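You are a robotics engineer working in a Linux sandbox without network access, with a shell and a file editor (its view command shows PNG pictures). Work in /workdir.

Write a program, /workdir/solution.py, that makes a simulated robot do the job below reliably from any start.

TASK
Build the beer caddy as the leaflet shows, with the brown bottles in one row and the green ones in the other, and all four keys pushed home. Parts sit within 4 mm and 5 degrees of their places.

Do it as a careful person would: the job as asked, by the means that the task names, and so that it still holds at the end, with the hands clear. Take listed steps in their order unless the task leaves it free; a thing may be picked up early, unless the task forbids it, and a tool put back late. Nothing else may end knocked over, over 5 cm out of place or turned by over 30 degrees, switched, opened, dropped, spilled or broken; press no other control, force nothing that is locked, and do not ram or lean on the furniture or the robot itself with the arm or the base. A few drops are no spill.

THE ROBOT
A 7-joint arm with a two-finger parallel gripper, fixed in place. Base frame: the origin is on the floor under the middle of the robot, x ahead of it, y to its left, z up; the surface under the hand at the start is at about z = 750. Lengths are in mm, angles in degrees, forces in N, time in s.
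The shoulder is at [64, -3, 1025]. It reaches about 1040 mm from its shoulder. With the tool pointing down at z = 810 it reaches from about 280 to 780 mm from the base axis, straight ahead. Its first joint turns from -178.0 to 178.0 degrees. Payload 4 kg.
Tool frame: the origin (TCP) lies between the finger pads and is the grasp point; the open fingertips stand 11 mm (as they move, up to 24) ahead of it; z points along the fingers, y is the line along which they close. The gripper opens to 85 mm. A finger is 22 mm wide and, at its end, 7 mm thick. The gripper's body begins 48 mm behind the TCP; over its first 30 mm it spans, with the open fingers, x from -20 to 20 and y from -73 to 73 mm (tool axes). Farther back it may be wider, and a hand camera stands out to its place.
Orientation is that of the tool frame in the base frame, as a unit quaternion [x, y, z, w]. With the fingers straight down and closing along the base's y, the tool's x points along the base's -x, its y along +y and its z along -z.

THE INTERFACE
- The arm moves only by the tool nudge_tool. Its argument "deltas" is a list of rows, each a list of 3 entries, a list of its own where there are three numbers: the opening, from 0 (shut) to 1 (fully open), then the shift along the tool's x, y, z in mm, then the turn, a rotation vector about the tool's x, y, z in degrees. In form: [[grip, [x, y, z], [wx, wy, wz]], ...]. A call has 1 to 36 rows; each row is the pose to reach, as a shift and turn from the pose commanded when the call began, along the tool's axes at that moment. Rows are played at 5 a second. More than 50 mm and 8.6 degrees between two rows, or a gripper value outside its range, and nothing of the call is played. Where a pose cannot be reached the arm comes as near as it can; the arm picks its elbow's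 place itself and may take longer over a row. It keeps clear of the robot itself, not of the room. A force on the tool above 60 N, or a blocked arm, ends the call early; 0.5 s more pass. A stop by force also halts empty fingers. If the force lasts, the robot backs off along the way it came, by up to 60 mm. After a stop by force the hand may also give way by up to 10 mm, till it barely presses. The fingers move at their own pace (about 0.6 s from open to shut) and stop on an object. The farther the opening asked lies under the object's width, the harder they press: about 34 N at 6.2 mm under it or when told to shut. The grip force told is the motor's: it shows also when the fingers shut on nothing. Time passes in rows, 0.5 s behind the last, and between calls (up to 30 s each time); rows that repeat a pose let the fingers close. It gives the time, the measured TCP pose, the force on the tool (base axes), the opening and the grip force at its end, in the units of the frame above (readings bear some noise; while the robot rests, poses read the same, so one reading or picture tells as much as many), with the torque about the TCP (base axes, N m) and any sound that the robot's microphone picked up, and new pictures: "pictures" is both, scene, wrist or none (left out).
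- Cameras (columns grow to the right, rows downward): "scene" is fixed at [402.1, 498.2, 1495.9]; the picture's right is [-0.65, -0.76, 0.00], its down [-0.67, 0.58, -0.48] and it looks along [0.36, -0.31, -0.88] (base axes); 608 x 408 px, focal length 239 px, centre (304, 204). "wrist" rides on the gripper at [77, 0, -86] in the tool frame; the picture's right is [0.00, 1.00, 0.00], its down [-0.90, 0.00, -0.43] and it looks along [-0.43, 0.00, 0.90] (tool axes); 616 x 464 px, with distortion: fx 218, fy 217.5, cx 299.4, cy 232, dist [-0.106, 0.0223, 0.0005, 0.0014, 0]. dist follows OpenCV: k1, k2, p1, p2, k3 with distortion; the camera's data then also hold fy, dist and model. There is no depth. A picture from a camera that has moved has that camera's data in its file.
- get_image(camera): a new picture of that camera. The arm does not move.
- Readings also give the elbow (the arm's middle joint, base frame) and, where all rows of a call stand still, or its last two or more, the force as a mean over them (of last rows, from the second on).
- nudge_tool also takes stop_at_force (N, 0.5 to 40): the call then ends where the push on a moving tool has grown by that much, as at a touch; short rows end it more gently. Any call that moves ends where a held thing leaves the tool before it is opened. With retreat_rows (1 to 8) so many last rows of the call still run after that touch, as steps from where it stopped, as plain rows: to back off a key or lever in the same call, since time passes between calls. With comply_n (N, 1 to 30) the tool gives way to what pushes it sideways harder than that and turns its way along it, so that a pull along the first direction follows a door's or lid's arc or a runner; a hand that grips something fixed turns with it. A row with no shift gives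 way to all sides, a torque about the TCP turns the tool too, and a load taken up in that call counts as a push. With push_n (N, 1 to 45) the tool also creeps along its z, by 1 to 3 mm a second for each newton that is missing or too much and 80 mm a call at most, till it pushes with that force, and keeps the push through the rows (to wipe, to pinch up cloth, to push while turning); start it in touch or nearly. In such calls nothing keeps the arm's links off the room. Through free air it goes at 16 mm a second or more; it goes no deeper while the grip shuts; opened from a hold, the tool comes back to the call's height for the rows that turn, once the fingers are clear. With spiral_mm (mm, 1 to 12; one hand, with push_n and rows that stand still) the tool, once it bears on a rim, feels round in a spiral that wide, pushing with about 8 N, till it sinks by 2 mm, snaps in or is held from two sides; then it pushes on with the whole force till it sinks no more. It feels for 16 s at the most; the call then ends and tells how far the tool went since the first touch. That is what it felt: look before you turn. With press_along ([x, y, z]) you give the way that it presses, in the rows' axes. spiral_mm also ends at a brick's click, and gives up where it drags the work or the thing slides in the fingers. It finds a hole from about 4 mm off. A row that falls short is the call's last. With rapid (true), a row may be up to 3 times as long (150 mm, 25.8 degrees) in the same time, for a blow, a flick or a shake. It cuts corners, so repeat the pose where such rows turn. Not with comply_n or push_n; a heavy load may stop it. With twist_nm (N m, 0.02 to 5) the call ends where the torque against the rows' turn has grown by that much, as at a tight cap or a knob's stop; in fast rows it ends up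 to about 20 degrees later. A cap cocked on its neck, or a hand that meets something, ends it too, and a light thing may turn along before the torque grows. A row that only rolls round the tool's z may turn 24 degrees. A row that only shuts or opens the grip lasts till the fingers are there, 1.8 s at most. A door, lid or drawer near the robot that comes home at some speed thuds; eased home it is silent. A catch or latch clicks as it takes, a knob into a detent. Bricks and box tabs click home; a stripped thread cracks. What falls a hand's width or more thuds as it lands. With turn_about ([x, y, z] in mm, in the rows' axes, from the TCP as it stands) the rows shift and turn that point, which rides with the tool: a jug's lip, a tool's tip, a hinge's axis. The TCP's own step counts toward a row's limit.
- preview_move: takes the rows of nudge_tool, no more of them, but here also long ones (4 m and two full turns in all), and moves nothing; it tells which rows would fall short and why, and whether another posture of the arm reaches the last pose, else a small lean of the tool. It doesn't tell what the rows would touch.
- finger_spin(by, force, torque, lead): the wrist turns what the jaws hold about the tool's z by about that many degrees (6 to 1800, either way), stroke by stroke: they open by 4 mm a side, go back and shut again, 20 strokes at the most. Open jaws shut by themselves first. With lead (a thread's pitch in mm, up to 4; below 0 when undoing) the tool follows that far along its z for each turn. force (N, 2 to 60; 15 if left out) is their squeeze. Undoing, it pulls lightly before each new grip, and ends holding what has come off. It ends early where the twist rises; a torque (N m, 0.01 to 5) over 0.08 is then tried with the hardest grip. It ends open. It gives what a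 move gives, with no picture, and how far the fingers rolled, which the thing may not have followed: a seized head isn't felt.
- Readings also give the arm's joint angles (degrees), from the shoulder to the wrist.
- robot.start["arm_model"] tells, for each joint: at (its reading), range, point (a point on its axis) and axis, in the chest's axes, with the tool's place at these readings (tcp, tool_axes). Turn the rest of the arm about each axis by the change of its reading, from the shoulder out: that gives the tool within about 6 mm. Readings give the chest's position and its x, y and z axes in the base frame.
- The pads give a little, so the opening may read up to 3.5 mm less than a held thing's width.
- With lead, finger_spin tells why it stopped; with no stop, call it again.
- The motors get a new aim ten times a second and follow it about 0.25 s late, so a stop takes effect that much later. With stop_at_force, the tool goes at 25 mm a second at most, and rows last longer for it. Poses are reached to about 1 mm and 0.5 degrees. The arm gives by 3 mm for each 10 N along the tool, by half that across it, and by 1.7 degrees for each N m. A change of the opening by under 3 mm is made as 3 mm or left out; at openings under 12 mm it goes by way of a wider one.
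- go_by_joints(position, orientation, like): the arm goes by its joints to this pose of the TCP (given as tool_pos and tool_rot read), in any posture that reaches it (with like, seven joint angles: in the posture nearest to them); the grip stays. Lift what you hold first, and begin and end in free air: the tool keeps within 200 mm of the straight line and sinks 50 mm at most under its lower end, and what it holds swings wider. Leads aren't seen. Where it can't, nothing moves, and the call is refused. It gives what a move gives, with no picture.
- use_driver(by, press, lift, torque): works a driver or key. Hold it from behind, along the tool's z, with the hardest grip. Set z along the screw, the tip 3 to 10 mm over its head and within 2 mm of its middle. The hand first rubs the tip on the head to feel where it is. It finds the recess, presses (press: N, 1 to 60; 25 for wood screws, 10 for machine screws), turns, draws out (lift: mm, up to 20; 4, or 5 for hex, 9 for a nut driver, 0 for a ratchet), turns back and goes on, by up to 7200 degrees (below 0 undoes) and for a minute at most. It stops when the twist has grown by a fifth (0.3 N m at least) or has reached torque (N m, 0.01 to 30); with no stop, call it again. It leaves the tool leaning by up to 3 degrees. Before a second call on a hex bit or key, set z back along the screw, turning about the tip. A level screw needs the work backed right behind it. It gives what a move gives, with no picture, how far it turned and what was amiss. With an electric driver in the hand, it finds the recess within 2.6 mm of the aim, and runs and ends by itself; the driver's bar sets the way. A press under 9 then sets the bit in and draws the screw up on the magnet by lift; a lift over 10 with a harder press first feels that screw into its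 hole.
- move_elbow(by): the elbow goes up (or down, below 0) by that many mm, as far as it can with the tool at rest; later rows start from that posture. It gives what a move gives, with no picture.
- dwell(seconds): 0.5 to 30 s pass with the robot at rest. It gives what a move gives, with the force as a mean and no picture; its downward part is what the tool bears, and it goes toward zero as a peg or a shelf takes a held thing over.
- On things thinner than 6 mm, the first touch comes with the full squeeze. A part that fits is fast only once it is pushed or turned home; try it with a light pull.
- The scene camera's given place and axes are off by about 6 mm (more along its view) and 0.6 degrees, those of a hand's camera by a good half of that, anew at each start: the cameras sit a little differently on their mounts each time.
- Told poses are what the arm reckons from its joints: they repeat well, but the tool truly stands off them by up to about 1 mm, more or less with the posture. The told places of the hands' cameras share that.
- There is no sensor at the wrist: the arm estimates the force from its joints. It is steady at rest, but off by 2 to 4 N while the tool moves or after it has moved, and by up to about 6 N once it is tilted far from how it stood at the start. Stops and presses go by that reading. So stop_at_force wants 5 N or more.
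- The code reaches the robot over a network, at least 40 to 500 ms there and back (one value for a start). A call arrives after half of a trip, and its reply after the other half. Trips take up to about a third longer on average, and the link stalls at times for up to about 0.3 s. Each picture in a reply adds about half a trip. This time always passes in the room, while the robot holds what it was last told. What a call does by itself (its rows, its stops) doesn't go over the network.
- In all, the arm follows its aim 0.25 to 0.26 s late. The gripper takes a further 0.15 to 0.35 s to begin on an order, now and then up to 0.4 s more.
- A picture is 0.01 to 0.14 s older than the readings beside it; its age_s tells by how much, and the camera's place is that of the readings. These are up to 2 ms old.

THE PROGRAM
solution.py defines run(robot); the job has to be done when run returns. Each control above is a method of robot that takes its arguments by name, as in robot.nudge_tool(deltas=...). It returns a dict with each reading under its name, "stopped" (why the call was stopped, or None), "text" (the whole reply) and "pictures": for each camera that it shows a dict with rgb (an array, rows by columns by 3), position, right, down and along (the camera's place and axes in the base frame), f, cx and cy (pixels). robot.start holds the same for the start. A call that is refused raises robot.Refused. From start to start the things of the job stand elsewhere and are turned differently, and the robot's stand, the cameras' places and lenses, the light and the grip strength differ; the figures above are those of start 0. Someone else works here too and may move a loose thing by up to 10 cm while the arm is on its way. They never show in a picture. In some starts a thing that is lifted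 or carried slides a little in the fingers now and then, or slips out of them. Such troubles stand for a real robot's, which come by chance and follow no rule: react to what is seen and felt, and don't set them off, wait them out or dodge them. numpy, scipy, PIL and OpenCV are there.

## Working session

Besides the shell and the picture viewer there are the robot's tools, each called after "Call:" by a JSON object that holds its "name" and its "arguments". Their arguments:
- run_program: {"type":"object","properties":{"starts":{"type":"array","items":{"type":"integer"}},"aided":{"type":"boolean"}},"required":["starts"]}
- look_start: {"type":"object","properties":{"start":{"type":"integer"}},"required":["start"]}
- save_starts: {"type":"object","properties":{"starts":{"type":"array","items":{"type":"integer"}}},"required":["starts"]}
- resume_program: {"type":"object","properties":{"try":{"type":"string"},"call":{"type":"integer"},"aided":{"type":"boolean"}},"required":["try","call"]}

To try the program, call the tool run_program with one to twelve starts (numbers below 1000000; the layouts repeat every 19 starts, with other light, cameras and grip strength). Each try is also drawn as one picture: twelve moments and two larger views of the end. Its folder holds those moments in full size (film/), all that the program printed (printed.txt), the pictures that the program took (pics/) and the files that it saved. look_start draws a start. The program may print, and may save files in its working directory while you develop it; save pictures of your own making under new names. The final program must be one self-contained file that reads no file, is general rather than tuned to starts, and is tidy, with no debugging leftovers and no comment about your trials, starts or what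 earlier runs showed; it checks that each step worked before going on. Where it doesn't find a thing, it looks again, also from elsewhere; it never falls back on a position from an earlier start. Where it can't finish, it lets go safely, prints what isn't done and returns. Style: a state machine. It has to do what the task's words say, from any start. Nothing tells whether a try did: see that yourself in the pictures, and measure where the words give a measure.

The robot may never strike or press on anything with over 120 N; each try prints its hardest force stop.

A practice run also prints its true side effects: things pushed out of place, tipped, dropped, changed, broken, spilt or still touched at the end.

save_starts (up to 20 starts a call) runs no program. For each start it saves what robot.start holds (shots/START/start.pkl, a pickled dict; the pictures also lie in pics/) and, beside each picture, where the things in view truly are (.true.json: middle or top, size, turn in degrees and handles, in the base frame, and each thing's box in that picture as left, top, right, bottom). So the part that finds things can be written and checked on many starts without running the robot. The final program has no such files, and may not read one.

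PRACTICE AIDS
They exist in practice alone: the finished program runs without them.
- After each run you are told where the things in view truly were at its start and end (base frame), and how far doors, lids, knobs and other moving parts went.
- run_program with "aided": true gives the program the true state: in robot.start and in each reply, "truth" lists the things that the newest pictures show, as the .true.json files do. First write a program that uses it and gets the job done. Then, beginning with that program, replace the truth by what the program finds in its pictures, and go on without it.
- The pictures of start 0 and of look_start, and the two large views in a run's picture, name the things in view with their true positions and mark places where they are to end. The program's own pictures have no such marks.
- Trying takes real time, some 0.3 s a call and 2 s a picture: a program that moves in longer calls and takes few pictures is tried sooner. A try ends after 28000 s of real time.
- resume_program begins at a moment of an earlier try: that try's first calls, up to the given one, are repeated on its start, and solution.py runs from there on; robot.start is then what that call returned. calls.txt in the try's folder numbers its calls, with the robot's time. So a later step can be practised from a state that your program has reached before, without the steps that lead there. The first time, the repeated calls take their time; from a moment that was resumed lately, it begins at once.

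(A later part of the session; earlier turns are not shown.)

```bash
cd /workdir && wc -l src/*.py && cat src/a_geom.py src/b_parts.py
```

```text
   225 src/a_geom.py
    98 src/b_parts.py
   271 src/c_view.py
   171 src/d_kinds.py
   495 src/e_find.py
   155 src/f_arm.py
   457 src/g_plan.py
   522 src/h_job.py
  2394 total
import copy
import functools
import itertools

import cv2
import numpy as np
from scipy import ndimage
from scipy.sparse import csgraph
from scipy.spatial import ConvexHull
from scipy.spatial.transform import Rotation

TABLE = 750.0
BOARD = 8.0
UP = np.array([0.0, 0.0, 1.0])


# ---------------------------------------------------------------- poses (4 x 4, mm, degrees)

def shift(x=0.0, y=0.0, z=0.0):
    T = np.eye(4)
    T[:3, 3] = x, y, z
    return T


def turn(x=0.0, y=0.0, z=0.0):
    T = np.eye(4)
    T[:3, :3] = cv2.Rodrigues(np.radians([x, y, z]))[0]
    return T


def inv(T):
    out = np.eye(4)
    out[:3, :3] = T[:3, :3].T
    out[:3, 3] = -T[:3, :3].T @ T[:3, 3]
    return out


def carry(T, points):
    return np.asarray(points, float) @ T[:3, :3].T + T[:3, 3]


def screw(v):
    return shift(*v[:3]) @ turn(*v[3:])


def unscrew(T):
    return np.r_[T[:3, 3], Rotation.from_matrix(T[:3, :3]).as_rotvec(degrees=True)]


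def flat(x, y, z, yaw):
    return shift(x, y, z) @ turn(z=yaw)


def yaw_of(T):
    return np.degrees(np.arctan2(T[1, 0], T[0, 0]))


def levelled(T):
    """The pose, standing on the table."""
    return flat(T[0, 3], T[1, 3], TABLE, yaw_of(T))


def tilt_of(T):
    return np.degrees(np.arccos(np.clip(T[2, 2], -1, 1)))


def bearing(v):
    return np.degrees(np.arctan2(v[1], v[0]))


def wrap(angle, period=360.0):
    return (angle + period / 2) % period - period / 2


def norm(v):
    return np.linalg.norm(v, axis=-1)


def ramp(x, zero, one):
    return np.clip((x - zero) / (one - zero), 0, 1)


def raised(T, dz):
    return shift(z=dz) @ T


def hand_pose(point, heading, pitch=0.0):
    """Fingers down, the camera behind them as seen along the heading; pitch swings them forward."""
    return shift(*point) @ turn(z=heading) @ turn(y=180.0 - pitch)


# ---------------------------------------------------------------- shapes

def box(xs, ys, zs):
    return np.array(list(itertools.product(xs, ys, zs)), float)


def plate(outline, thickness):
    """A convex outline in x and z, with its thickness along y."""
    return np.array([(x, y, z) for x, z in outline for y in (-thickness / 2, thickness / 2)], float)


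def mirrored(solids, axis):
    flip = np.ones(3)
    flip[axis] = -1
    return list(solids) + [s * flip for s in solids]


def circle(radius, z, count=12):
    angles = np.linspace(0, 2 * np.pi, count, endpoint=False)
    return np.c_[radius * np.cos(angles), radius * np.sin(angles), np.full(count, float(z))]


def hull_of(corners):
    """Face planes and edges of a convex solid."""
    equations = ConvexHull(corners).equations
    planes = equations[np.unique(np.round(equations, 4) + 0.0, axis=0, return_index=True)[1]]
    touching = np.abs(corners @ planes[:, :3].T + planes[:, 3]) < 1e-3
    edges = [(corners[i], corners[j]) for i, j in itertools.combinations(range(len(corners)), 2)
             if np.sum(touching[i] & touching[j]) >= 2 and norm(corners[i] - corners[j]) > 1e-3]
    return planes, edges


def skin(solid, spacing):
    """Points all over a convex solid's surface."""
    planes, edges = hull_of(solid)
    points = [np.linspace(a, b, int(norm(b - a) / spacing) + 2) for a, b in edges]
    for plane in planes:
        face = solid[np.abs(solid @ plane[:3] + plane[3]) < 1e-3]
        middle = face.mean(0)
        axes = np.linalg.svd(face - middle)[2][:2]
        steps = np.arange(-12, 13) * 2.0 * spacing
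        grid = middle + box(steps, steps, [0])[:, :2] @ axes
        points.append(grid[(grid @ planes[:, :3].T + planes[:, 3]).max(1) < 1e-3])
    return np.unique(np.round(np.vstack(points), 1), axis=0)


class Shape:
    """A union of convex solids."""

    def __init__(self, solids, spacing=3.0):
        self.solids, self.spacing = solids, spacing
        self.hulls = [hull_of(s) for s in solids]
        most = max(len(p) for p, _ in self.hulls)
        self.planes = np.array([p[np.arange(most) % len(p)] for p, _ in self.hulls])
        self.bounds = np.array([(s.min(0), s.max(0)) for s in solids])
        self.corners = np.vstack(solids)
        self.low, self.high = self.corners.min(0), self.corners.max(0)
        self.centre = (self.low + self.high) / 2
        self.radius = norm(self.high - self.low) / 2

    def surface(self):
        return np.vstack([skin(s, 3 * self.spacing) for s in self.solids])

    def creases(self):
        """Points along the edges that show, and the edges' directions there."""
        points, ways = [], []
        for a, b in (edge for _, edges in self.hulls for edge in edges):
            length = norm(b - a)
            if length < 3.5:
                continue
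            count = int((length - 2.5) / self.spacing) + 1
            way = (b - a) / length
            on_edge = (a + b) / 2 + (np.arange(count) - (count - 1) / 2)[:, None] * self.spacing * way
            u = np.cross(way, [0.3, 0.5, 0.81])
            u /= norm(u)
            ring = circle(0.2, 0, 24) @ np.array([u, np.cross(way, u), way])
            inside = self.heights((on_edge[:, None] + ring).reshape(-1, 3)).max(2).min(1) < 1e-6
            filled = inside.reshape(count, -1).mean(1)
            real = (np.abs(filled - 0.5) > 0.09) & (filled < 0.95)
            points.append(on_edge[real])
            ways.append(np.tile(way, (real.sum(), 1)))
        return np.vstack(points), np.vstack(ways)

    def edges(self, eye):
        return self.creases

    def heights(self, points):
        flat_planes = self.planes.reshape(-1, 4)
        return (points @ flat_planes[:, :3].T + flat_planes[:, 3]).reshape(len(points), *self.planes.shape[:2])

    def distance(self, points):
        """Distance from the shape, on the safe side; below 0 inside."""
        beyond = np.maximum(self.bounds[:, 0] - points[:, None], points[:, None] - self.bounds[:, 1])
        by_bounds, by_faces = norm(np.maximum(beyond, 0)), self.heights(points).max(2)
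        return np.where(by_faces > 0, np.maximum(by_bounds, by_faces), by_faces).min(1)

    def hides(self, eye, points, grow=-0.05):
        """Whether the shape lies between the eye and each point."""
        at_eye = self.heights(eye[None]) - grow
        slope = self.heights(points) - grow - at_eye
        slope[np.abs(slope) < 1e-9] = 1e-9
        crossing = -at_eye / slope
        enter = np.where(slope < 0, crossing, 0.0).max(2)
        leave = np.where(slope > 0, crossing, 1.0).min(2)
        return (np.maximum(enter, 0.0) < np.minimum(leave, 1.0)).any(1)


class Round(Shape):
    """A stack of cut cones (r0, z0, r1, z1) round the z axis, with some rims (r, z) that show as edges."""

    def __init__(self, cones, rims):
        super().__init__([np.vstack([circle(r0, z0), circle(r1, z1)]) for r0, z0, r1, z1 in cones], 4.0)
        self.cones, self.rims = np.array(cones, float), np.vstack([circle(r, z, 36) for r, z in rims])

    def edges(self, eye):
        points, ways = [self.rims], [np.cross(UP, self.rims) / norm(self.rims[:, :2])[:, None]]
        for r0, z0, r1, z1 in self.cones:
            slope = (r1 - r0) / (z1 - z0)
            facing = (r0 + slope * (eye[2] - z0)) / max(norm(eye[:2]), 1e-6)
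            if abs(facing) < 0.98 and z1 - z0 > 8:
                heights = np.arange(z0 + 3, z1 - 2, self.spacing)[:, None]
                for angle in np.arctan2(eye[1], eye[0]) + np.arccos(facing) * np.array([1, -1]):
                    out = np.array([np.cos(angle), np.sin(angle), 0])
                    points.append((r0 + slope * (heights - z0)) * out + heights * UP)
                    ways.append(np.tile((UP + slope * out) / np.hypot(1, slope), (len(heights), 1)))
        return np.vstack(points), np.vstack(ways)

    def distance(self, points):
        r, z = norm(points[:, :2])[:, None], points[:, 2:]
        r0, z0, r1, z1 = self.cones.T
        slope = (r1 - r0) / (z1 - z0)
        return np.maximum((r - r0 - slope * (z - z0)) / np.hypot(1, slope), np.maximum(z0 - z, z - z1)).min(1)


# ---------------------------------------------------------------- the parts
# Each part stands on its origin, with x along its length and z up.

def frame(xs, ys, zs, hole_xs, hole_ys):
    """A flat box with an upright hole."""
    return [box((xs[0], hole_xs[0]), ys, zs), box((hole_xs[1], xs[1]), ys, zs),
            box(hole_xs, (ys[0], hole_ys[0]), zs), box(hole_xs, (hole_ys[1], ys[1]), zs)]


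def tapered(x0, x1, ys, zs, bevel):
    return np.vstack([box([x0], ys, zs), box([x1], (ys[0] + bevel, ys[1] - bevel), (zs[0] + bevel, zs[1] - bevel))])


FLOOR = Shape(
    mirrored([box((-96, 96), (3.5, 62), (14, 26)), box((-96, 96), (44, 60), (0, 14))], 1)
    + [box((-96, 96), (-3.5, 3.5), (14, 21))]
    + mirrored(frame((96, 133), (-30, 30), (14, 26), (108, 123), (-5.5, 5.5))
               + [tapered(133, 136, (-30, 30), (14, 26), 2)], 0))

END = Shape(
    [box((-30.5, 30.5), (-6, 6), (0, 13.5)), box((-30.5, 30.5), (-6, 6), (26.5, 75))]
    + mirrored([box((30.5, 86), (-6, 6), (0, 75)),
                plate([(72.5, 75), (86, 75), (86, 115), (74.5, 115), (72.5, 113)], 12),
                plate([(0, 75), (62.5, 75), (62.5, 113), (60.5, 115), (0, 115)], 12),
                plate([(11.5, 115), (56, 115), (27, 260), (19, 268), (11.5, 268)], 12)], 0)
    + [box((-11.5, 11.5), (-6, 6), (115, 237.6)), box((-11.5, 11.5), (-6, 6), (254.6, 268))])
SIDE = Shape([box((-122, 122), (-4.5, 4.5), (40, 80)), box((-95.5, 95.5), (-4.5, 4.5), (0, 40))]
             + mirrored([box((108.5, 122), (-4.5, 4.5), (0, 40))], 0))
LONG = Shape([np.vstack([box((-95, 95), (-3, 3), (3, 35)), box((-93, 93), (-1.5, 1.5), [0])]),
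              plate([(-28.5, 35), (28.5, 35), (28.5, 63), (26.5, 65), (-26.5, 65), (-28.5, 63)], 6)]
             + mirrored([plate([(35.5, 35), (95, 35), (95, 65), (37.5, 65), (35.5, 63)], 6)], 0))
SHORT = Shape([box((-62, 62), (-3, 3), (30, 60))]
              + mirrored([plate([(3.5, 30), (62, 30), (62, 2), (60, 0), (5.5, 0), (3.5, 2)], 6)], 0))
HANDLE = Shape([box((-108, 108), (-11, 11), (0, 16))]
               + mirrored([box((108, 123), (5.5, 11), (0, 16)), box((108, 123), (-11, -5.5), (0, 16)),
                           box((123, 133), (-11, 11), (0, 16)), tapered(133, 136, (-11, 11), (0, 16), 2)], 0))
KEY = Shape([np.vstack([box((-6.7, 6.7), (-5, 5), [22]), box((-7, 7), (-5, 5), [2.5]), box((-5, 5), (-3, 3), [0])]),
             box((-7, 7), (-11, 11), (22, 44))], 2.0)
BOTTLE = Round([(27.6, 0, 27.6, 105), (27.6, 105, 13, 150), (13, 150, 13, 186), (14, 186, 14, 191)],
               [(27.6, 0), (14, 191)])
BOTTLE_CLOSE_UP = Round(BOTTLE.cones, [(27.6, 0), (27.6, 105), (14, 186), (14, 191)])

RACK_PITCH = 44.0
RACK = Shape([box((-158, 158), (-196, 66), (-BOARD, 0))]
             + [box((x - reach, x + reach), (RACK_PITCH * row + side * (half + 0.5), RACK_PITCH * row + side * (half + 8.5)),
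                    (0, 22))
                for x, row, half, reach in ((-80, 1, 3, 45), (80, 1, 3, 45), (0, 0, 3, 65), (0, -1, 4.5, 65),
                                            (0, -2, 4.5, 65), (0, -3, 6, 65), (0, -4, 6, 65)) for side in (1, -1)])
SOCKETS = np.array([(x, -54.0, 0.0) for x in (-120, -40, 40, 120)])
SOCKET_TOP = 24.0
TRAY = Shape([box((-158, 158), (-80, 190), (-BOARD, 0))]
             + [box((x - 11.5, x + 11.5), (y - 14, y + 14), (0, SOCKET_TOP)) for x, y, _ in SOCKETS]
             + mirrored([box((65, 75), (-19, 19), (0, 12))] + mirrored([box((65, 75), (11.5, 19), (12, 26))], 1), 0))
LEAFLET_SLOPE = 0.65
LEAFLET = Shape([box((-213, 213), (-3, 200), (0, 6)),
                 np.vstack([box((-213, 213), (-3, 170), [0]), box((-213, 213), (158, 170), [252])])])
PEDESTAL = Shape([box((-150, 150), (-110, 110), (0, 1100))])


# ---------------------------------------------------------------- the hand (tool frame)

def fingertip(opening):
    """How far the fingertips stand ahead of the TCP."""
    return -32.8 + np.sqrt(57.5 ** 2 - (opening / 2 - 5.5) ** 2)


def link(a, b, radius, half_width):
    """A bar between two points in y and z."""
    ends = np.vstack([circle(radius, 0, 6)[:, :2] + end for end in (a, b)])
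    return np.array([(x, y, z) for x in (-half_width, half_width) for y, z in ends[ConvexHull(ends).vertices]])


PALM_EDGE = np.array([8.0, 0.0, -49.0])
WRIST = Shape([box((-20, 20), (-22, 22), (-78, -49)), np.vstack([box((-20, 20), (-38, 38), (-78, -64)), circle(38, -104, 8)]),
               np.vstack([circle(39, -104, 8), circle(39, -230, 8)]),
               np.vstack([circle(41, -230, 8), circle(60, -290, 8), circle(60, -365, 8)]),
               box((-53, -30), (-16, 16), (-118, -84)), box((35, 80), (-45, 45), (-170, -135)),
               box((35, 98), (-13, 13), (-135, -105)), box((65, 98), (-13, 13), (-105, -83))], 4.0)


@functools.lru_cache(maxsize=None)
def fingers(opening):
    half, tip = opening / 2, fingertip(opening)
    swing = np.radians(33.2) - np.arcsin((half - 5.5) / 57.5)
    knuckle = 30.6 + 31.7 * np.cos(swing), -83.5 + 31.7 * np.sin(swing)
    inner, outer = (half + 7.5, tip - 44.5), (half + 25.5, tip - 51)
    return Shape(mirrored([box((-11, 11), (half, half + 7.5), (tip - 38, tip)),
                           np.vstack([box((-8, 8), (half + 7, half + 12), [tip - 6]),
                                      box((-8, 8), (half + 7, half + 14), [tip - 38])]),
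                           link(inner, outer, 7, 13), link((13.2, -77.5), inner, 6, 18.5),
                           link(knuckle, outer, 7, 13.5), link((30.6, -83.5), knuckle, 7, 13.5)], 1), 2.0)


@functools.lru_cache(maxsize=None)
def hand_points(opening):
    return np.vstack([fingers(opening).surface, WRIST.surface])
```

```bash
cd /workdir && cat src/c_view.py src/d_kinds.py
```

```text
# ---------------------------------------------------------------- pictures

class Camera:
    """What all pictures of a camera share: its place on the hand, the correction of its told pose, its white balance."""

    def __init__(self):
        self.place, self.mount, self.gains = np.eye(4), np.eye(4), np.ones(3, np.float32)


class View:
    """One picture with its place, and with the hand's pose and opening at that time."""

    def __init__(self, picture, camera, tool, opening):
        self.rgb = np.asarray(picture["rgb"])[..., :3].astype(np.float32)
        u, _, vt = np.linalg.svd(np.array([picture["right"], picture["down"], picture["along"]], float).T)
        self.told = shift(*picture["position"])
        self.told[:3, :3] = u @ vt
        self.camera, self.tool, self.opening = camera, tool, int(round(opening))
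        self.focal = np.array([picture["f"], picture.get("fy", picture["f"])], float)
        self.middle = np.array([picture["cx"], picture["cy"]], float)
        self.lens = np.array(picture.get("dist", np.zeros(5)), float)

    @property
    def pose(self):
        return self.told @ self.camera.mount

    @property
    def eye(self):
        return self.pose[:3, 3]

    def pixels(self, points, pose=None):
        local = carry(inv(self.pose if pose is None else pose), points)
        depth = np.maximum(local[..., 2], 1e-3)
        x, y = local[..., 0] / depth, local[..., 1] / depth
        r2 = np.minimum(x * x + y * y, 9.0)
        k1, k2, p1, p2, k3 = self.lens
        radial = 1 + r2 * (k1 + r2 * (k2 + r2 * k3))
        bent = np.stack([x * radial + 2 * p1 * x * y + p2 * (r2 + 2 * x * x),
                         y * radial + p1 * (r2 + 2 * y * y) + 2 * p2 * x * y], -1)
        return np.clip(bent * self.focal + self.middle, -1e4, 1e4)

    def rays(self, pixels):
        matrix = np.array([[self.focal[0], 0, self.middle[0]], [0, self.focal[1], self.middle[1]], [0, 0, 1]])
        ideal = cv2.undistortPointsIter(np.asarray(pixels, float).reshape(-1, 1, 2), matrix, self.lens, None, None,
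                                        (cv2.TERM_CRITERIA_COUNT, 20, 0))[:, 0]
        rays = np.c_[ideal, np.ones(len(ideal))] @ self.pose[:3, :3].T
        return rays / norm(rays)[:, None]

    def on_level(self, pixels, z):
        rays = self.rays(pixels)
        return self.eye + rays * ((z - self.eye[2]) / np.minimum(rays[:, 2], -1e-3))[:, None]

    def frames(self, pixels, border=3):
        height, width = self.rgb.shape[:2]
        return ((pixels >= border) & (pixels <= (width - 1 - border, height - 1 - border))).all(-1)

    def around(self, solids):
        """A mask that is 0 on some convex solids, and 1 elsewhere."""
        mask = np.ones(self.rgb.shape[:2], np.uint8)
        for solid in solids:
            points = np.linspace(solid[:, None], solid, 7).reshape(-1, 3)
            points = points[(points - self.eye) @ self.pose[:3, 2] > 0.2 * norm(points - self.eye)]
            if len(points):
                cv2.fillConvexPoly(mask, cv2.convexHull(np.round(self.pixels(points)).astype(np.int32)), 0)
        return cv2.erode(mask, np.ones((4, 4)), borderValue=0).astype(np.float32)

    def unmasked(self):
        return self.around([carry(self.tool, solid) for solid in fingers(self.opening).solids + WRIST.solids[:2]])

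    def grain(self):
        slope = ndimage.gaussian_filter1d(cv2.blur(self.rgb, (1, 3))[::6], 0.65, axis=1, order=1)
        return max(0.75, np.percentile(norm(slope), 30))

    def ignoring(self, bodies):
        """This view with the bodies masked, as the hand is."""
        view = copy.copy(self)
        view.colours = self.colours
        view.unmasked = self.unmasked * self.around([carry(T, solid) for shape, T in bodies for solid in shape.solids])
        return view

    def colours(self):
        """For each material, how much each pixel looks like it. In a glare, orange washes out till it may be wood."""
        levels = cv2.GaussianBlur(self.rgb, (3, 3), 0.5)
        top, middle, low = levels.transpose(2, 0, 1)
        gains = self.camera.gains ** ramp(top, 250, 220)[..., None]
        red, green, blue = np.log(levels * gains + 6).transpose(2, 0, 1)
        warm, cool, light = red - green, blue - green, red - np.log(120.0)
        plain = ramp(warm, -0.16, -0.07) * ramp(warm, 0.47, 0.35)
        found = {
            "table": ramp(warm, -0.06, -0.14) * ramp(cool, -0.48, -0.38),
            "paint": ramp(warm, -0.1, -0.25) * ramp(cool, -0.48, -0.38),
            "wood": plain * ramp(light, -0.1, 0.25) * ramp(cool, -0.15, -0.32) * ramp(cool, -1.05, -0.85),
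            "bright": plain * ramp(light, -0.05, 0.3) * ramp(cool, -1.05, -0.85),
            "white": ramp(np.abs(warm), 0.16, 0.09) * ramp(cool, -0.26, -0.16) * ramp(light, -0.5, -0.15),
            "board": ramp(warm, 0.0, 0.07) * ramp(warm, 0.32, 0.22) * ramp(light, 0.3, 0.0) * ramp(cool, -0.42, -0.32),
            "walnut": ramp(warm, 0.14, 0.24) * ramp(warm, 0.55, 0.42) * ramp(light, 0.45, 0.2) * ramp(cool, -0.55, -0.42),
            "orange": ramp(warm + 0.5 * cool, 0.08, 0.22)
            * np.maximum(ramp(light + 0.6 * warm, 0.3, 0.65), ramp(warm, 0.45, 0.65)),
            "gold": ramp(cool, -0.65, -0.9) * ramp(warm, -0.02, 0.08) * ramp(warm, 0.55, 0.43),
            "brown": ramp(warm, 0.0, 0.4) * ramp(light + 0.6 * warm, 0.65, 0.3),
            "green": ramp(warm, -0.12, -0.28) * ramp(cool, -0.3, -0.48)}
        washed_out = ramp(top, 232, 248) * ramp(top - low, 20, 40) * (0.5 + 0.5 * ramp(top - middle, 35, 70))
        found["orange"] = np.maximum(found["orange"], washed_out)
        found["amber"] = np.maximum(found["brown"], found["gold"])
        found["pale ale"] = np.maximum(found["green"], 0.4 * found["white"])
        found["shank"] = np.maximum.reduce([found["bright"] * ramp(cool, -0.05, -0.2), 0.25 * found["orange"],
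                                            0.8 * ramp(warm + cool, -0.15, -0.28) * plain])
        return {name: np.round(255 * image).astype(np.uint8) for name, image in found.items()}

    def edge_slopes(self, profiles, blur):
        """Along the second axis of rows of colours: the contrast, and the slope of the light. The lens blurs the light
        itself, so that tells where an edge is. In the shade, contrast counts as much more as the grain allows."""
        contrast, slope = (blur / 0.65 * norm(ndimage.gaussian_filter1d(levels, blur, axis=1, order=1, mode="nearest"))
                           for levels in (profiles, profiles ** 2.2))
        return contrast * np.clip(90 / (profiles.mean(2) + 1), 1, max(1, 1.5 / self.grain)), slope

    def edge_maps(self):
        """How near each spot is to an upright edge of the picture, and to a level one; three times as fine across it."""
        maps = []
        for image in (self.rgb, self.rgb.transpose(1, 0, 2)):
            contrast, slope = self.edge_slopes(cv2.resize(cv2.blur(image, (1, 3)), None, fx=3, fy=1), 1.95)
            peaks = ramp(contrast, 3, 12) * (slope >= cv2.dilate(slope, np.ones((1, 3))))
            maps.append(functools.reduce(np.maximum, (np.roll(peaks, k, 1) * 0.94 ** (k * k) for k in range(-7, 8))))
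        return maps

    def on_edge(self, pixels, level):
        upright_map, level_map = self.edge_maps
        return np.where(level, sample(level_map, pixels[..., ::-1] * (3, 1) + (1, 0)),
                        sample(upright_map, pixels * (3, 1) + (1, 0)))

    def tint(self, colour, pixels):
        return sample(self.colours[colour], pixels) / np.float32(255)

    def past_palm(self, points):
        """Which points in the tool's frame lie on the near side of the palm's edge."""
        eye = carry(inv(self.tool), self.eye)
        ray, edge = points - eye, PALM_EDGE - eye
        return ray[..., 0] * edge[2] > ray[..., 2] * edge[0]

    def sees(self, points, things=()):
        """Which points are in the picture, and neither behind the hand nor behind one of the things."""
        pixels, local = self.pixels(points), carry(inv(self.tool), points)
        in_gap = (np.abs(local[:, 1]) < min(self.opening / 2 + 2, 14)) & (norm(local) < 150) & self.past_palm(local)
        seen = self.frames(pixels) & (in_gap | (sample(self.unmasked, pixels) > 0.9))
        for shape, T in things:
            back = inv(T)
            which = np.flatnonzero(seen)
            eye, local = carry(back, self.eye), carry(back, points[which])
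            ray = local - eye
            nearest = np.clip(ray @ (shape.centre - eye) / np.sum(ray * ray, 1), 0, 1)
            near = norm(eye + ray * nearest[:, None] - shape.centre) < shape.radius + 3
            if near.any():
                seen[which[near][shape.hides(eye, local[near])]] = False
        return seen


def sample(image, pixels):
    """The image at an array of pixels."""
    count = pixels.size // 2
    table = np.zeros((-(-count // 256) * 256 + 256, 2), np.float32)
    table[:count] = pixels.reshape(-1, 2)
    values = cv2.remap(image, table.reshape(-1, 256, 2), None, cv2.INTER_LINEAR, borderMode=cv2.BORDER_REPLICATE)
    return values.reshape(len(table), -1)[:count].reshape(pixels.shape[:-1] + image.shape[2:])


def balance(views):
    """Sets the camera's white balance by the table's green."""
    spots = box(np.arange(280, 900, 15), np.arange(-600, 600, 15), [TABLE])
    seen = np.vstack([sample(view.rgb, view.pixels(spots[view.sees(spots)])) for view in views]) + 6
    tints = np.log(seen / seen[:, 1:2])
    green = (tints[:, 0] < -0.08) & (tints[:, 2] > -0.5) & (tints[:, 2] < 0.15)
    if green.mean() > 0.1:
        views[0].camera.gains = np.exp((-0.24, 0, -0.18) - np.median(tints[green], 0)).astype(np.float32)


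def evidence(views, colour, points, doubt=0.05):
    """How much the points look like a material, as a mean over the views that show them."""
    total, weight = 0.0, doubt
    for view in views:
        pixels, ray = view.pixels(points), view.eye - points
        steep = np.maximum(ray[..., 2] ** 2 / np.sum(ray * ray, -1), 0.3)
        shown = sample(view.unmasked, pixels) * steep
        total, weight = total + shown * view.tint(colour, pixels), weight + shown
    return total / weight


def find_edges(view, points, ways, reach):
    """For model edge points: the nearby picture edge, the direction across it, and its contrast."""
    at = view.pixels(points)
    along = view.pixels(points + 0.5 * ways) - at
    along /= np.maximum(norm(along), 1e-9)[:, None]
    across = along[:, ::-1] * (1, -1)
    steps = np.arange(-reach - 2.0, reach + 2.01, 0.5)
    line = at[:, None] + steps[None, :, None] * across[:, None]
    profile = sum(sample(view.rgb, line + k * along[:, None]) for k in (-1.0, 0.0, 1.0)) / 3
    contrast, slope = view.edge_slopes(profile, 1.3)
    inner = slope[:, 1:-1]
    peaks = (inner >= slope[:, :-2]) & (inner > slope[:, 2:]) & (np.abs(steps[1:-1]) <= reach)
    merit = np.sqrt(contrast[:, 1:-1]) * peaks * np.exp(-(steps[1:-1] / reach) ** 2)
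    best = merit.argmax(1) + 1
    rows = np.arange(len(at))
    before, top, after = slope[rows, best - 1], slope[rows, best], slope[rows, best + 1]
    offset = steps[best] + 0.25 * np.clip((after - before) / np.maximum(2 * top - before - after, 1e-6), -1, 1)
    return at + offset[:, None] * across, across, contrast[rows, best] * (merit.max(1) > 0)


class Fit:
    """The outcome of fitting: values, how many edge points of the leading things the pictures bear out (as a share
    and as a count), that share for the other things (support), and a merit by which fits of the same things compare."""

    def __init__(self, values, borne_out, leading):
        self.values = values
        self.count = int(np.sum(borne_out & leading))
        self.share = self.count / max(leading.sum(), 1)
        self.support = (np.sum(borne_out & ~leading) + 20) / (np.sum(~leading) + 30)
        self.merit = np.sum((borne_out - 0.4) * (1 + leading))


def fit_edges(views, layout, leeway, reaches=(6, 4, 3, 2, 2), others=(), mount=None, start=None, group=1):
    """Finds the values for which the things of layout(values, view) lie best on the pictures' edges.

    leeway is how far each value is expected to be from 0; mount(values) may give the camera's correction. The
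    first `group` things are those whose agreement is counted.
    """
    leeway = np.asarray(leeway, float)
    values = np.zeros(len(leeway)) if start is None else np.array(start, float)
    borne_out = leading = np.zeros(0, bool)
    for reach in reaches:
        if mount:
            views[0].camera.mount = mount(values)
        matches = []
        for view in views:
            things = layout(values, view)
            for index, (shape, T) in enumerate(things):
                points, ways = shape.edges(carry(inv(T), view.eye))
                seen = view.sees(carry(T, points), list(things) + list(others))
                if seen.any():
                    found = find_edges(view, carry(T, points[seen]), ways[seen] @ T[:3, :3].T, reach)
                    matches.append((view, index, points[seen], *found))
        if not matches:
            break

        def misses(trial):
            placed = {view: layout(trial, view) for view in views}
            correction = mount(trial) if mount else None
            return np.concatenate([
                np.sum((view.pixels(carry(placed[view][index][1], points),
                                    None if correction is None else view.told @ correction) - target) * across, 1)
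                for view, index, points, target, across, _ in matches])

        contrast = np.concatenate([m[-1] for m in matches])
        trust = np.clip((contrast - 3.0) / 15.0, 0, 1)
        base = misses(values)
        slopes = np.array([(misses(values + 0.01 * e) - base) / 0.01 for e in np.eye(len(values))]).T
        step = np.zeros(len(values))
        for scale in np.geomspace(reach / 1.5, max(0.4, reach / 5), 5):
            weight = trust / (1 + ((base + slopes @ step) / scale) ** 2) ** 2
            normal = (slopes.T * weight) @ slopes + np.diag(1 / leeway ** 2)
            step = -np.linalg.solve(normal, slopes.T @ (weight * base) + values / leeway ** 2)
        values = values + step
        borne_out = (np.abs(base + slopes @ step) < 0.8) & (contrast > 5.0)
        leading = np.concatenate([np.full(len(m[2]), m[1] < group) for m in matches])
    if mount:
        views[0].camera.mount = mount(values)
    return Fit(values, borne_out, leading)


# ---------------------------------------------------------------- kinds of parts, and the world

class Kind:
    """A sort of part: its shape, points (colour, points) by which it is known, and the turns that leave it the same."""

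    def __init__(self, name, shape, marks, spins=(0, 180)):
        self.name, self.shape, self.marks = name, shape, marks
        self.symmetries = [turn(z=spin) for spin in spins]
        self.grasps = []


def bottle_kind(name, glass, cap):
    body = np.vstack([circle(r, z, 6) for r, z in ((23, 8), (23, 55), (23, 100), (14, 130), (9, 160), (9, 178))])
    return Kind(name, BOTTLE, [(glass, body), (cap, circle(10, 190, 8))], range(0, 360, 15))


floor_kind = Kind("floor", FLOOR, [("wood", np.vstack([box((-90, -30, 30, 90), (-56, -20, 20, 56), [25]),
                                                       box((-130, 130), (-24, 24), [25])]))])
end_kind = Kind("end", END, [("bright", np.vstack([box((-78, -45, 45, 78), [0], (40, 68)), box((-45, 45), [0], [130]),
                                                   box((-28, 0, 28), [0], (170, 215)), box((-18, 18), [0], [258])]))])
side_kind = Kind("side", SIDE, [("paint", box((-116, -88, 88, 116), [0], (46, 60, 76)))])
long_kind = Kind("long divider", LONG, [("bright", box((-90, -65, -45, -20, 20, 45, 65, 90), [0], (40, 61)))])
short_kind = Kind("short divider", SHORT, [("bright", box((-57, -35, -12, 12, 35, 57), [0], (36, 56)))])
handle_kind = Kind("handle", HANDLE, [("walnut", box((-130, -95, -55, -20, 20, 55, 95, 130), (-7, 7), [13]))])
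key_kind = Kind("key", KEY, [("orange", box((-4, 4), (-7, 7), (26, 40)))])
brown_kind = bottle_kind("brown bottle", "amber", "gold")
green_kind = bottle_kind("green bottle", "pale ale", "white")
BOTTLES = (brown_kind, green_kind)

RACK_SLOTS = ([(short_kind, shift(x, RACK_PITCH)) for x in (-80, 80)]
              + [(kind, shift(y=-RACK_PITCH * row))
                 for row, kind in enumerate((long_kind, side_kind, side_kind, end_kind, end_kind))])
HANDLE_REST = shift(z=12)


class Grasp:
    """The tool's pose in a part's frame, given by the middle of the fingertips when the part rests as `rest` says.
    A rough one serves for stopovers only."""

    def __init__(self, tip, heading, pitch, width, cost, gap=8.0, rough=False, rest=np.eye(4)):
        self.hold = inv(rest) @ hand_pose(tip, heading, pitch) @ shift(z=-fingertip(width))
        self.width, self.cost, self.rough = width, cost, rough
        self.opening = int(min(width + 2 * gap, 85))

    def depth(self, shape):
        """How far the part reaches in between the pads, where 5 mm of their width bear on it."""
        back = np.arange(0.5, 24)
        pads = box((self.width / 2 - 0.3, 0.3 - self.width / 2), np.arange(-10.5, 11), fingertip(self.width) - back)[:, (1, 0, 2)]
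        borne = (shape.distance(carry(self.hold, pads)) < 0).reshape(2, -1, len(back)).sum(1) >= 5
        return np.max(back * borne, 1).min()


def edge_grasps(z, width, xs, gap=8.0):
    """Grasps of a panel's top edge. From the first of the places along it, the camera sees the panel's corners best."""
    return [Grasp((x, 0, z), 0, pitch, width, abs(x - xs[0]) / 20 + abs(pitch) / 12, gap) for x in xs for pitch in PITCHES]


def key_grasps():
    """Grasps across either side of the head: in its middle, and keeping off the planes of one face and of the shoulder.
    Rough ones take a key that stands on its head or lies in a tight spot, across or from end to end."""
    grasps = []

    def add(tip, lean, width, cost, rest, gap=6.0, rough=False):
        pair = [Grasp(tip, 180, lean, width, cost, gap, rough, rest), Grasp(tip, 0, -lean, width, cost + 0.2, gap, rough, rest)]
        depth = pair[0].depth(KEY)
        for grasp in pair if depth > 3 else ():
            grasp.cost += 4 * ramp(depth, 7.5, 3)
            grasps.append(grasp)

    for upright, width, half in ((np.eye(4), 22, 7), (turn(z=90), 14, 11)):
        for lean in (0, 15, 25, 32, 40, 50, 60, 70, 80, 90):
            sin, cos = np.sin(np.radians(lean)), np.cos(np.radians(lean))
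            add((2.5 - half + 11 * cos, 0, 24.5 + 11 * sin), lean, width, 0.6, upright)
            if lean < 45:
                add((-7 * sin, 0, 33 - 7 * cos), lean, width, 0.0, upright)
        for lean in (125, 140, 160, 180):
            sin, cos = np.sin(np.radians(lean)), np.cos(np.radians(lean))
            add((2.5 - half - 11 * cos, 0, 41.5 - 11 * sin), lean, width, 1.5, upright, rough=True)
        for above, gap in itertools.product((2.5, 9.5 if half == 7 else 12.5), (6, 3.5)):
            cost = 2 + (6 - gap) / 2 + above / 8
            for lean, z in itertools.product((70, 90, 110), (26, 33, 40)):
                out = above - half + 11 * abs(np.cos(np.radians(lean)))
                add((out, 0, z), lean, width, cost + abs(z - 33) / 10, upright, gap, True)
            for lean in (0, 15, -15):
                across = turn(z=90) @ turn(y=-90) @ shift(z=-22) @ upright
                add((0, 0, above - half + 11 * abs(np.sin(np.radians(lean)))), lean, 44, cost + 1, across, gap, True)
    return grasps


PITCHES = (0, 12, -12, 24, -24, 36, -36)
floor_kind.grasps = [Grasp((x + 12 * way * np.sin(np.radians(pitch)), 0, 10), 90 - 90 * way, pitch, 60, abs(pitch) / 15)
                     for x in (-117, 117) for way in (1, -1) for pitch in PITCHES]
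end_kind.grasps = [Grasp((x + 19 * np.sin(np.radians(pitch)), 0, z - 19 * np.cos(np.radians(pitch))), 0, pitch, 12,
                         abs(pitch) / 15 + cost) for x, z, cost in ((0, 249, 0), (-13, 255, 1), (13, 255, 1)) for pitch in PITCHES]
side_kind.grasps = edge_grasps(52, 9, (62, 0))
long_kind.grasps = edge_grasps(41, 6, (0, 15, -15))
short_kind.grasps = edge_grasps(38, 6, (-19, 19), 5.0)
BEHIND_MIDDLE = [Grasp((-28 + pitch / 5, 0, -1), 0, pitch, 22, abs(pitch - 24) / 5) for pitch in (0, 12, 18, 24, 30)]
NEAR_TIP = [Grasp((-70, 0, -1), heading, 0, 22, cost) for heading, cost in ((0, 0), (180, 0.5))]
handle_kind.grasps = BEHIND_MIDDLE + NEAR_TIP
key_kind.grasps = key_grasps()
BY_THE_NECK = [Grasp((14 * np.sin(np.radians(pitch)), 0, 176 - 14 * np.cos(np.radians(pitch))), 0, pitch, 28, cost, 12)
               for pitch, cost in ((12, 0), (0, 0.6), (24, 0.8), (36, 1.8), (-12, 3))]
brown_kind.grasps = green_kind.grasps = BY_THE_NECK + [
    Grasp((-12 * np.sin(np.radians(lean)), 0, 78 - 12 * np.cos(np.radians(lean))), 0, -lean, 55, 3, 12)
    for lean in (60, 75, 90, 105, 120)]


class Thing:
    """A part and where it is; once built in, `seat` is its pose on the caddy's floor."""

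    def __init__(self, kind, pose):
        self.kind, self.shape, self.pose, self.seat = kind, kind.shape, pose, None

    @property
    def middle(self):
        return carry(self.pose, self.shape.centre)


def swayed(seat, sway):
    """A seat on the caddy's floor, when the handle and its keys stand `sway` off the middle."""
    return shift(x=sway) @ seat if seat[2, 3] > 200 else seat


class World:
    """What is known of the table. `doubts` are the spots at which a part was looked or felt for in vain."""

    def __init__(self):
        self.rack = self.tray = self.leaflet = self.floor = self.site = self.table = None
        self.things, self.doubts, self.sway = [], [], 0.0

    def fixtures(self):
        found = [(RACK, self.rack), (TRAY, self.tray), (LEAFLET, self.leaflet), (PEDESTAL, np.eye(4))]
        return [(shape, T) for shape, T in found if T is not None]

    def bodies(self, without=()):
        return self.fixtures() + [(t.shape, t.pose) for t in self.things if t not in without]

    def loose(self, kind=None):
        return [t for t in self.things if t.seat is None and kind in (None, t.kind)]

    def small(self):
        """The loose bottles and keys."""
        return [t for t in self.loose() if t.kind in BOTTLES + (key_kind,)]

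    def built(self, kind=None):
        return [t for t in self.things if t.seat is not None and kind in (None, t.kind)]

    def doubted(self, point, radius=12.0):
        return sum(norm(point - spot) < radius for spot in self.doubts)

    def astray(self):
        """Whether the bare floor has yet to be taken to the site."""
        apart = norm(carry(self.floor.pose, FLOOR.corners)[:, None] - carry(self.site, FLOOR.corners)).min(1).max()
        return len(self.built()) == 1 and bool(apart > 10)

    def set_caddy(self, pose, sway=None):
        self.sway = self.sway if sway is None else sway
        for thing in self.built():
            thing.pose = pose @ swayed(thing.seat, self.sway)

    def ground(self, point):
        """The height of the table or board under a point."""
        for shape, T in ((RACK, self.rack), (TRAY, self.tray)):
            if T is not None:
                local = carry(inv(T), point)[:2]
                if np.all((local > shape.low[:2]) & (local < shape.high[:2])):
                    return TABLE + BOARD
        return TABLE
```

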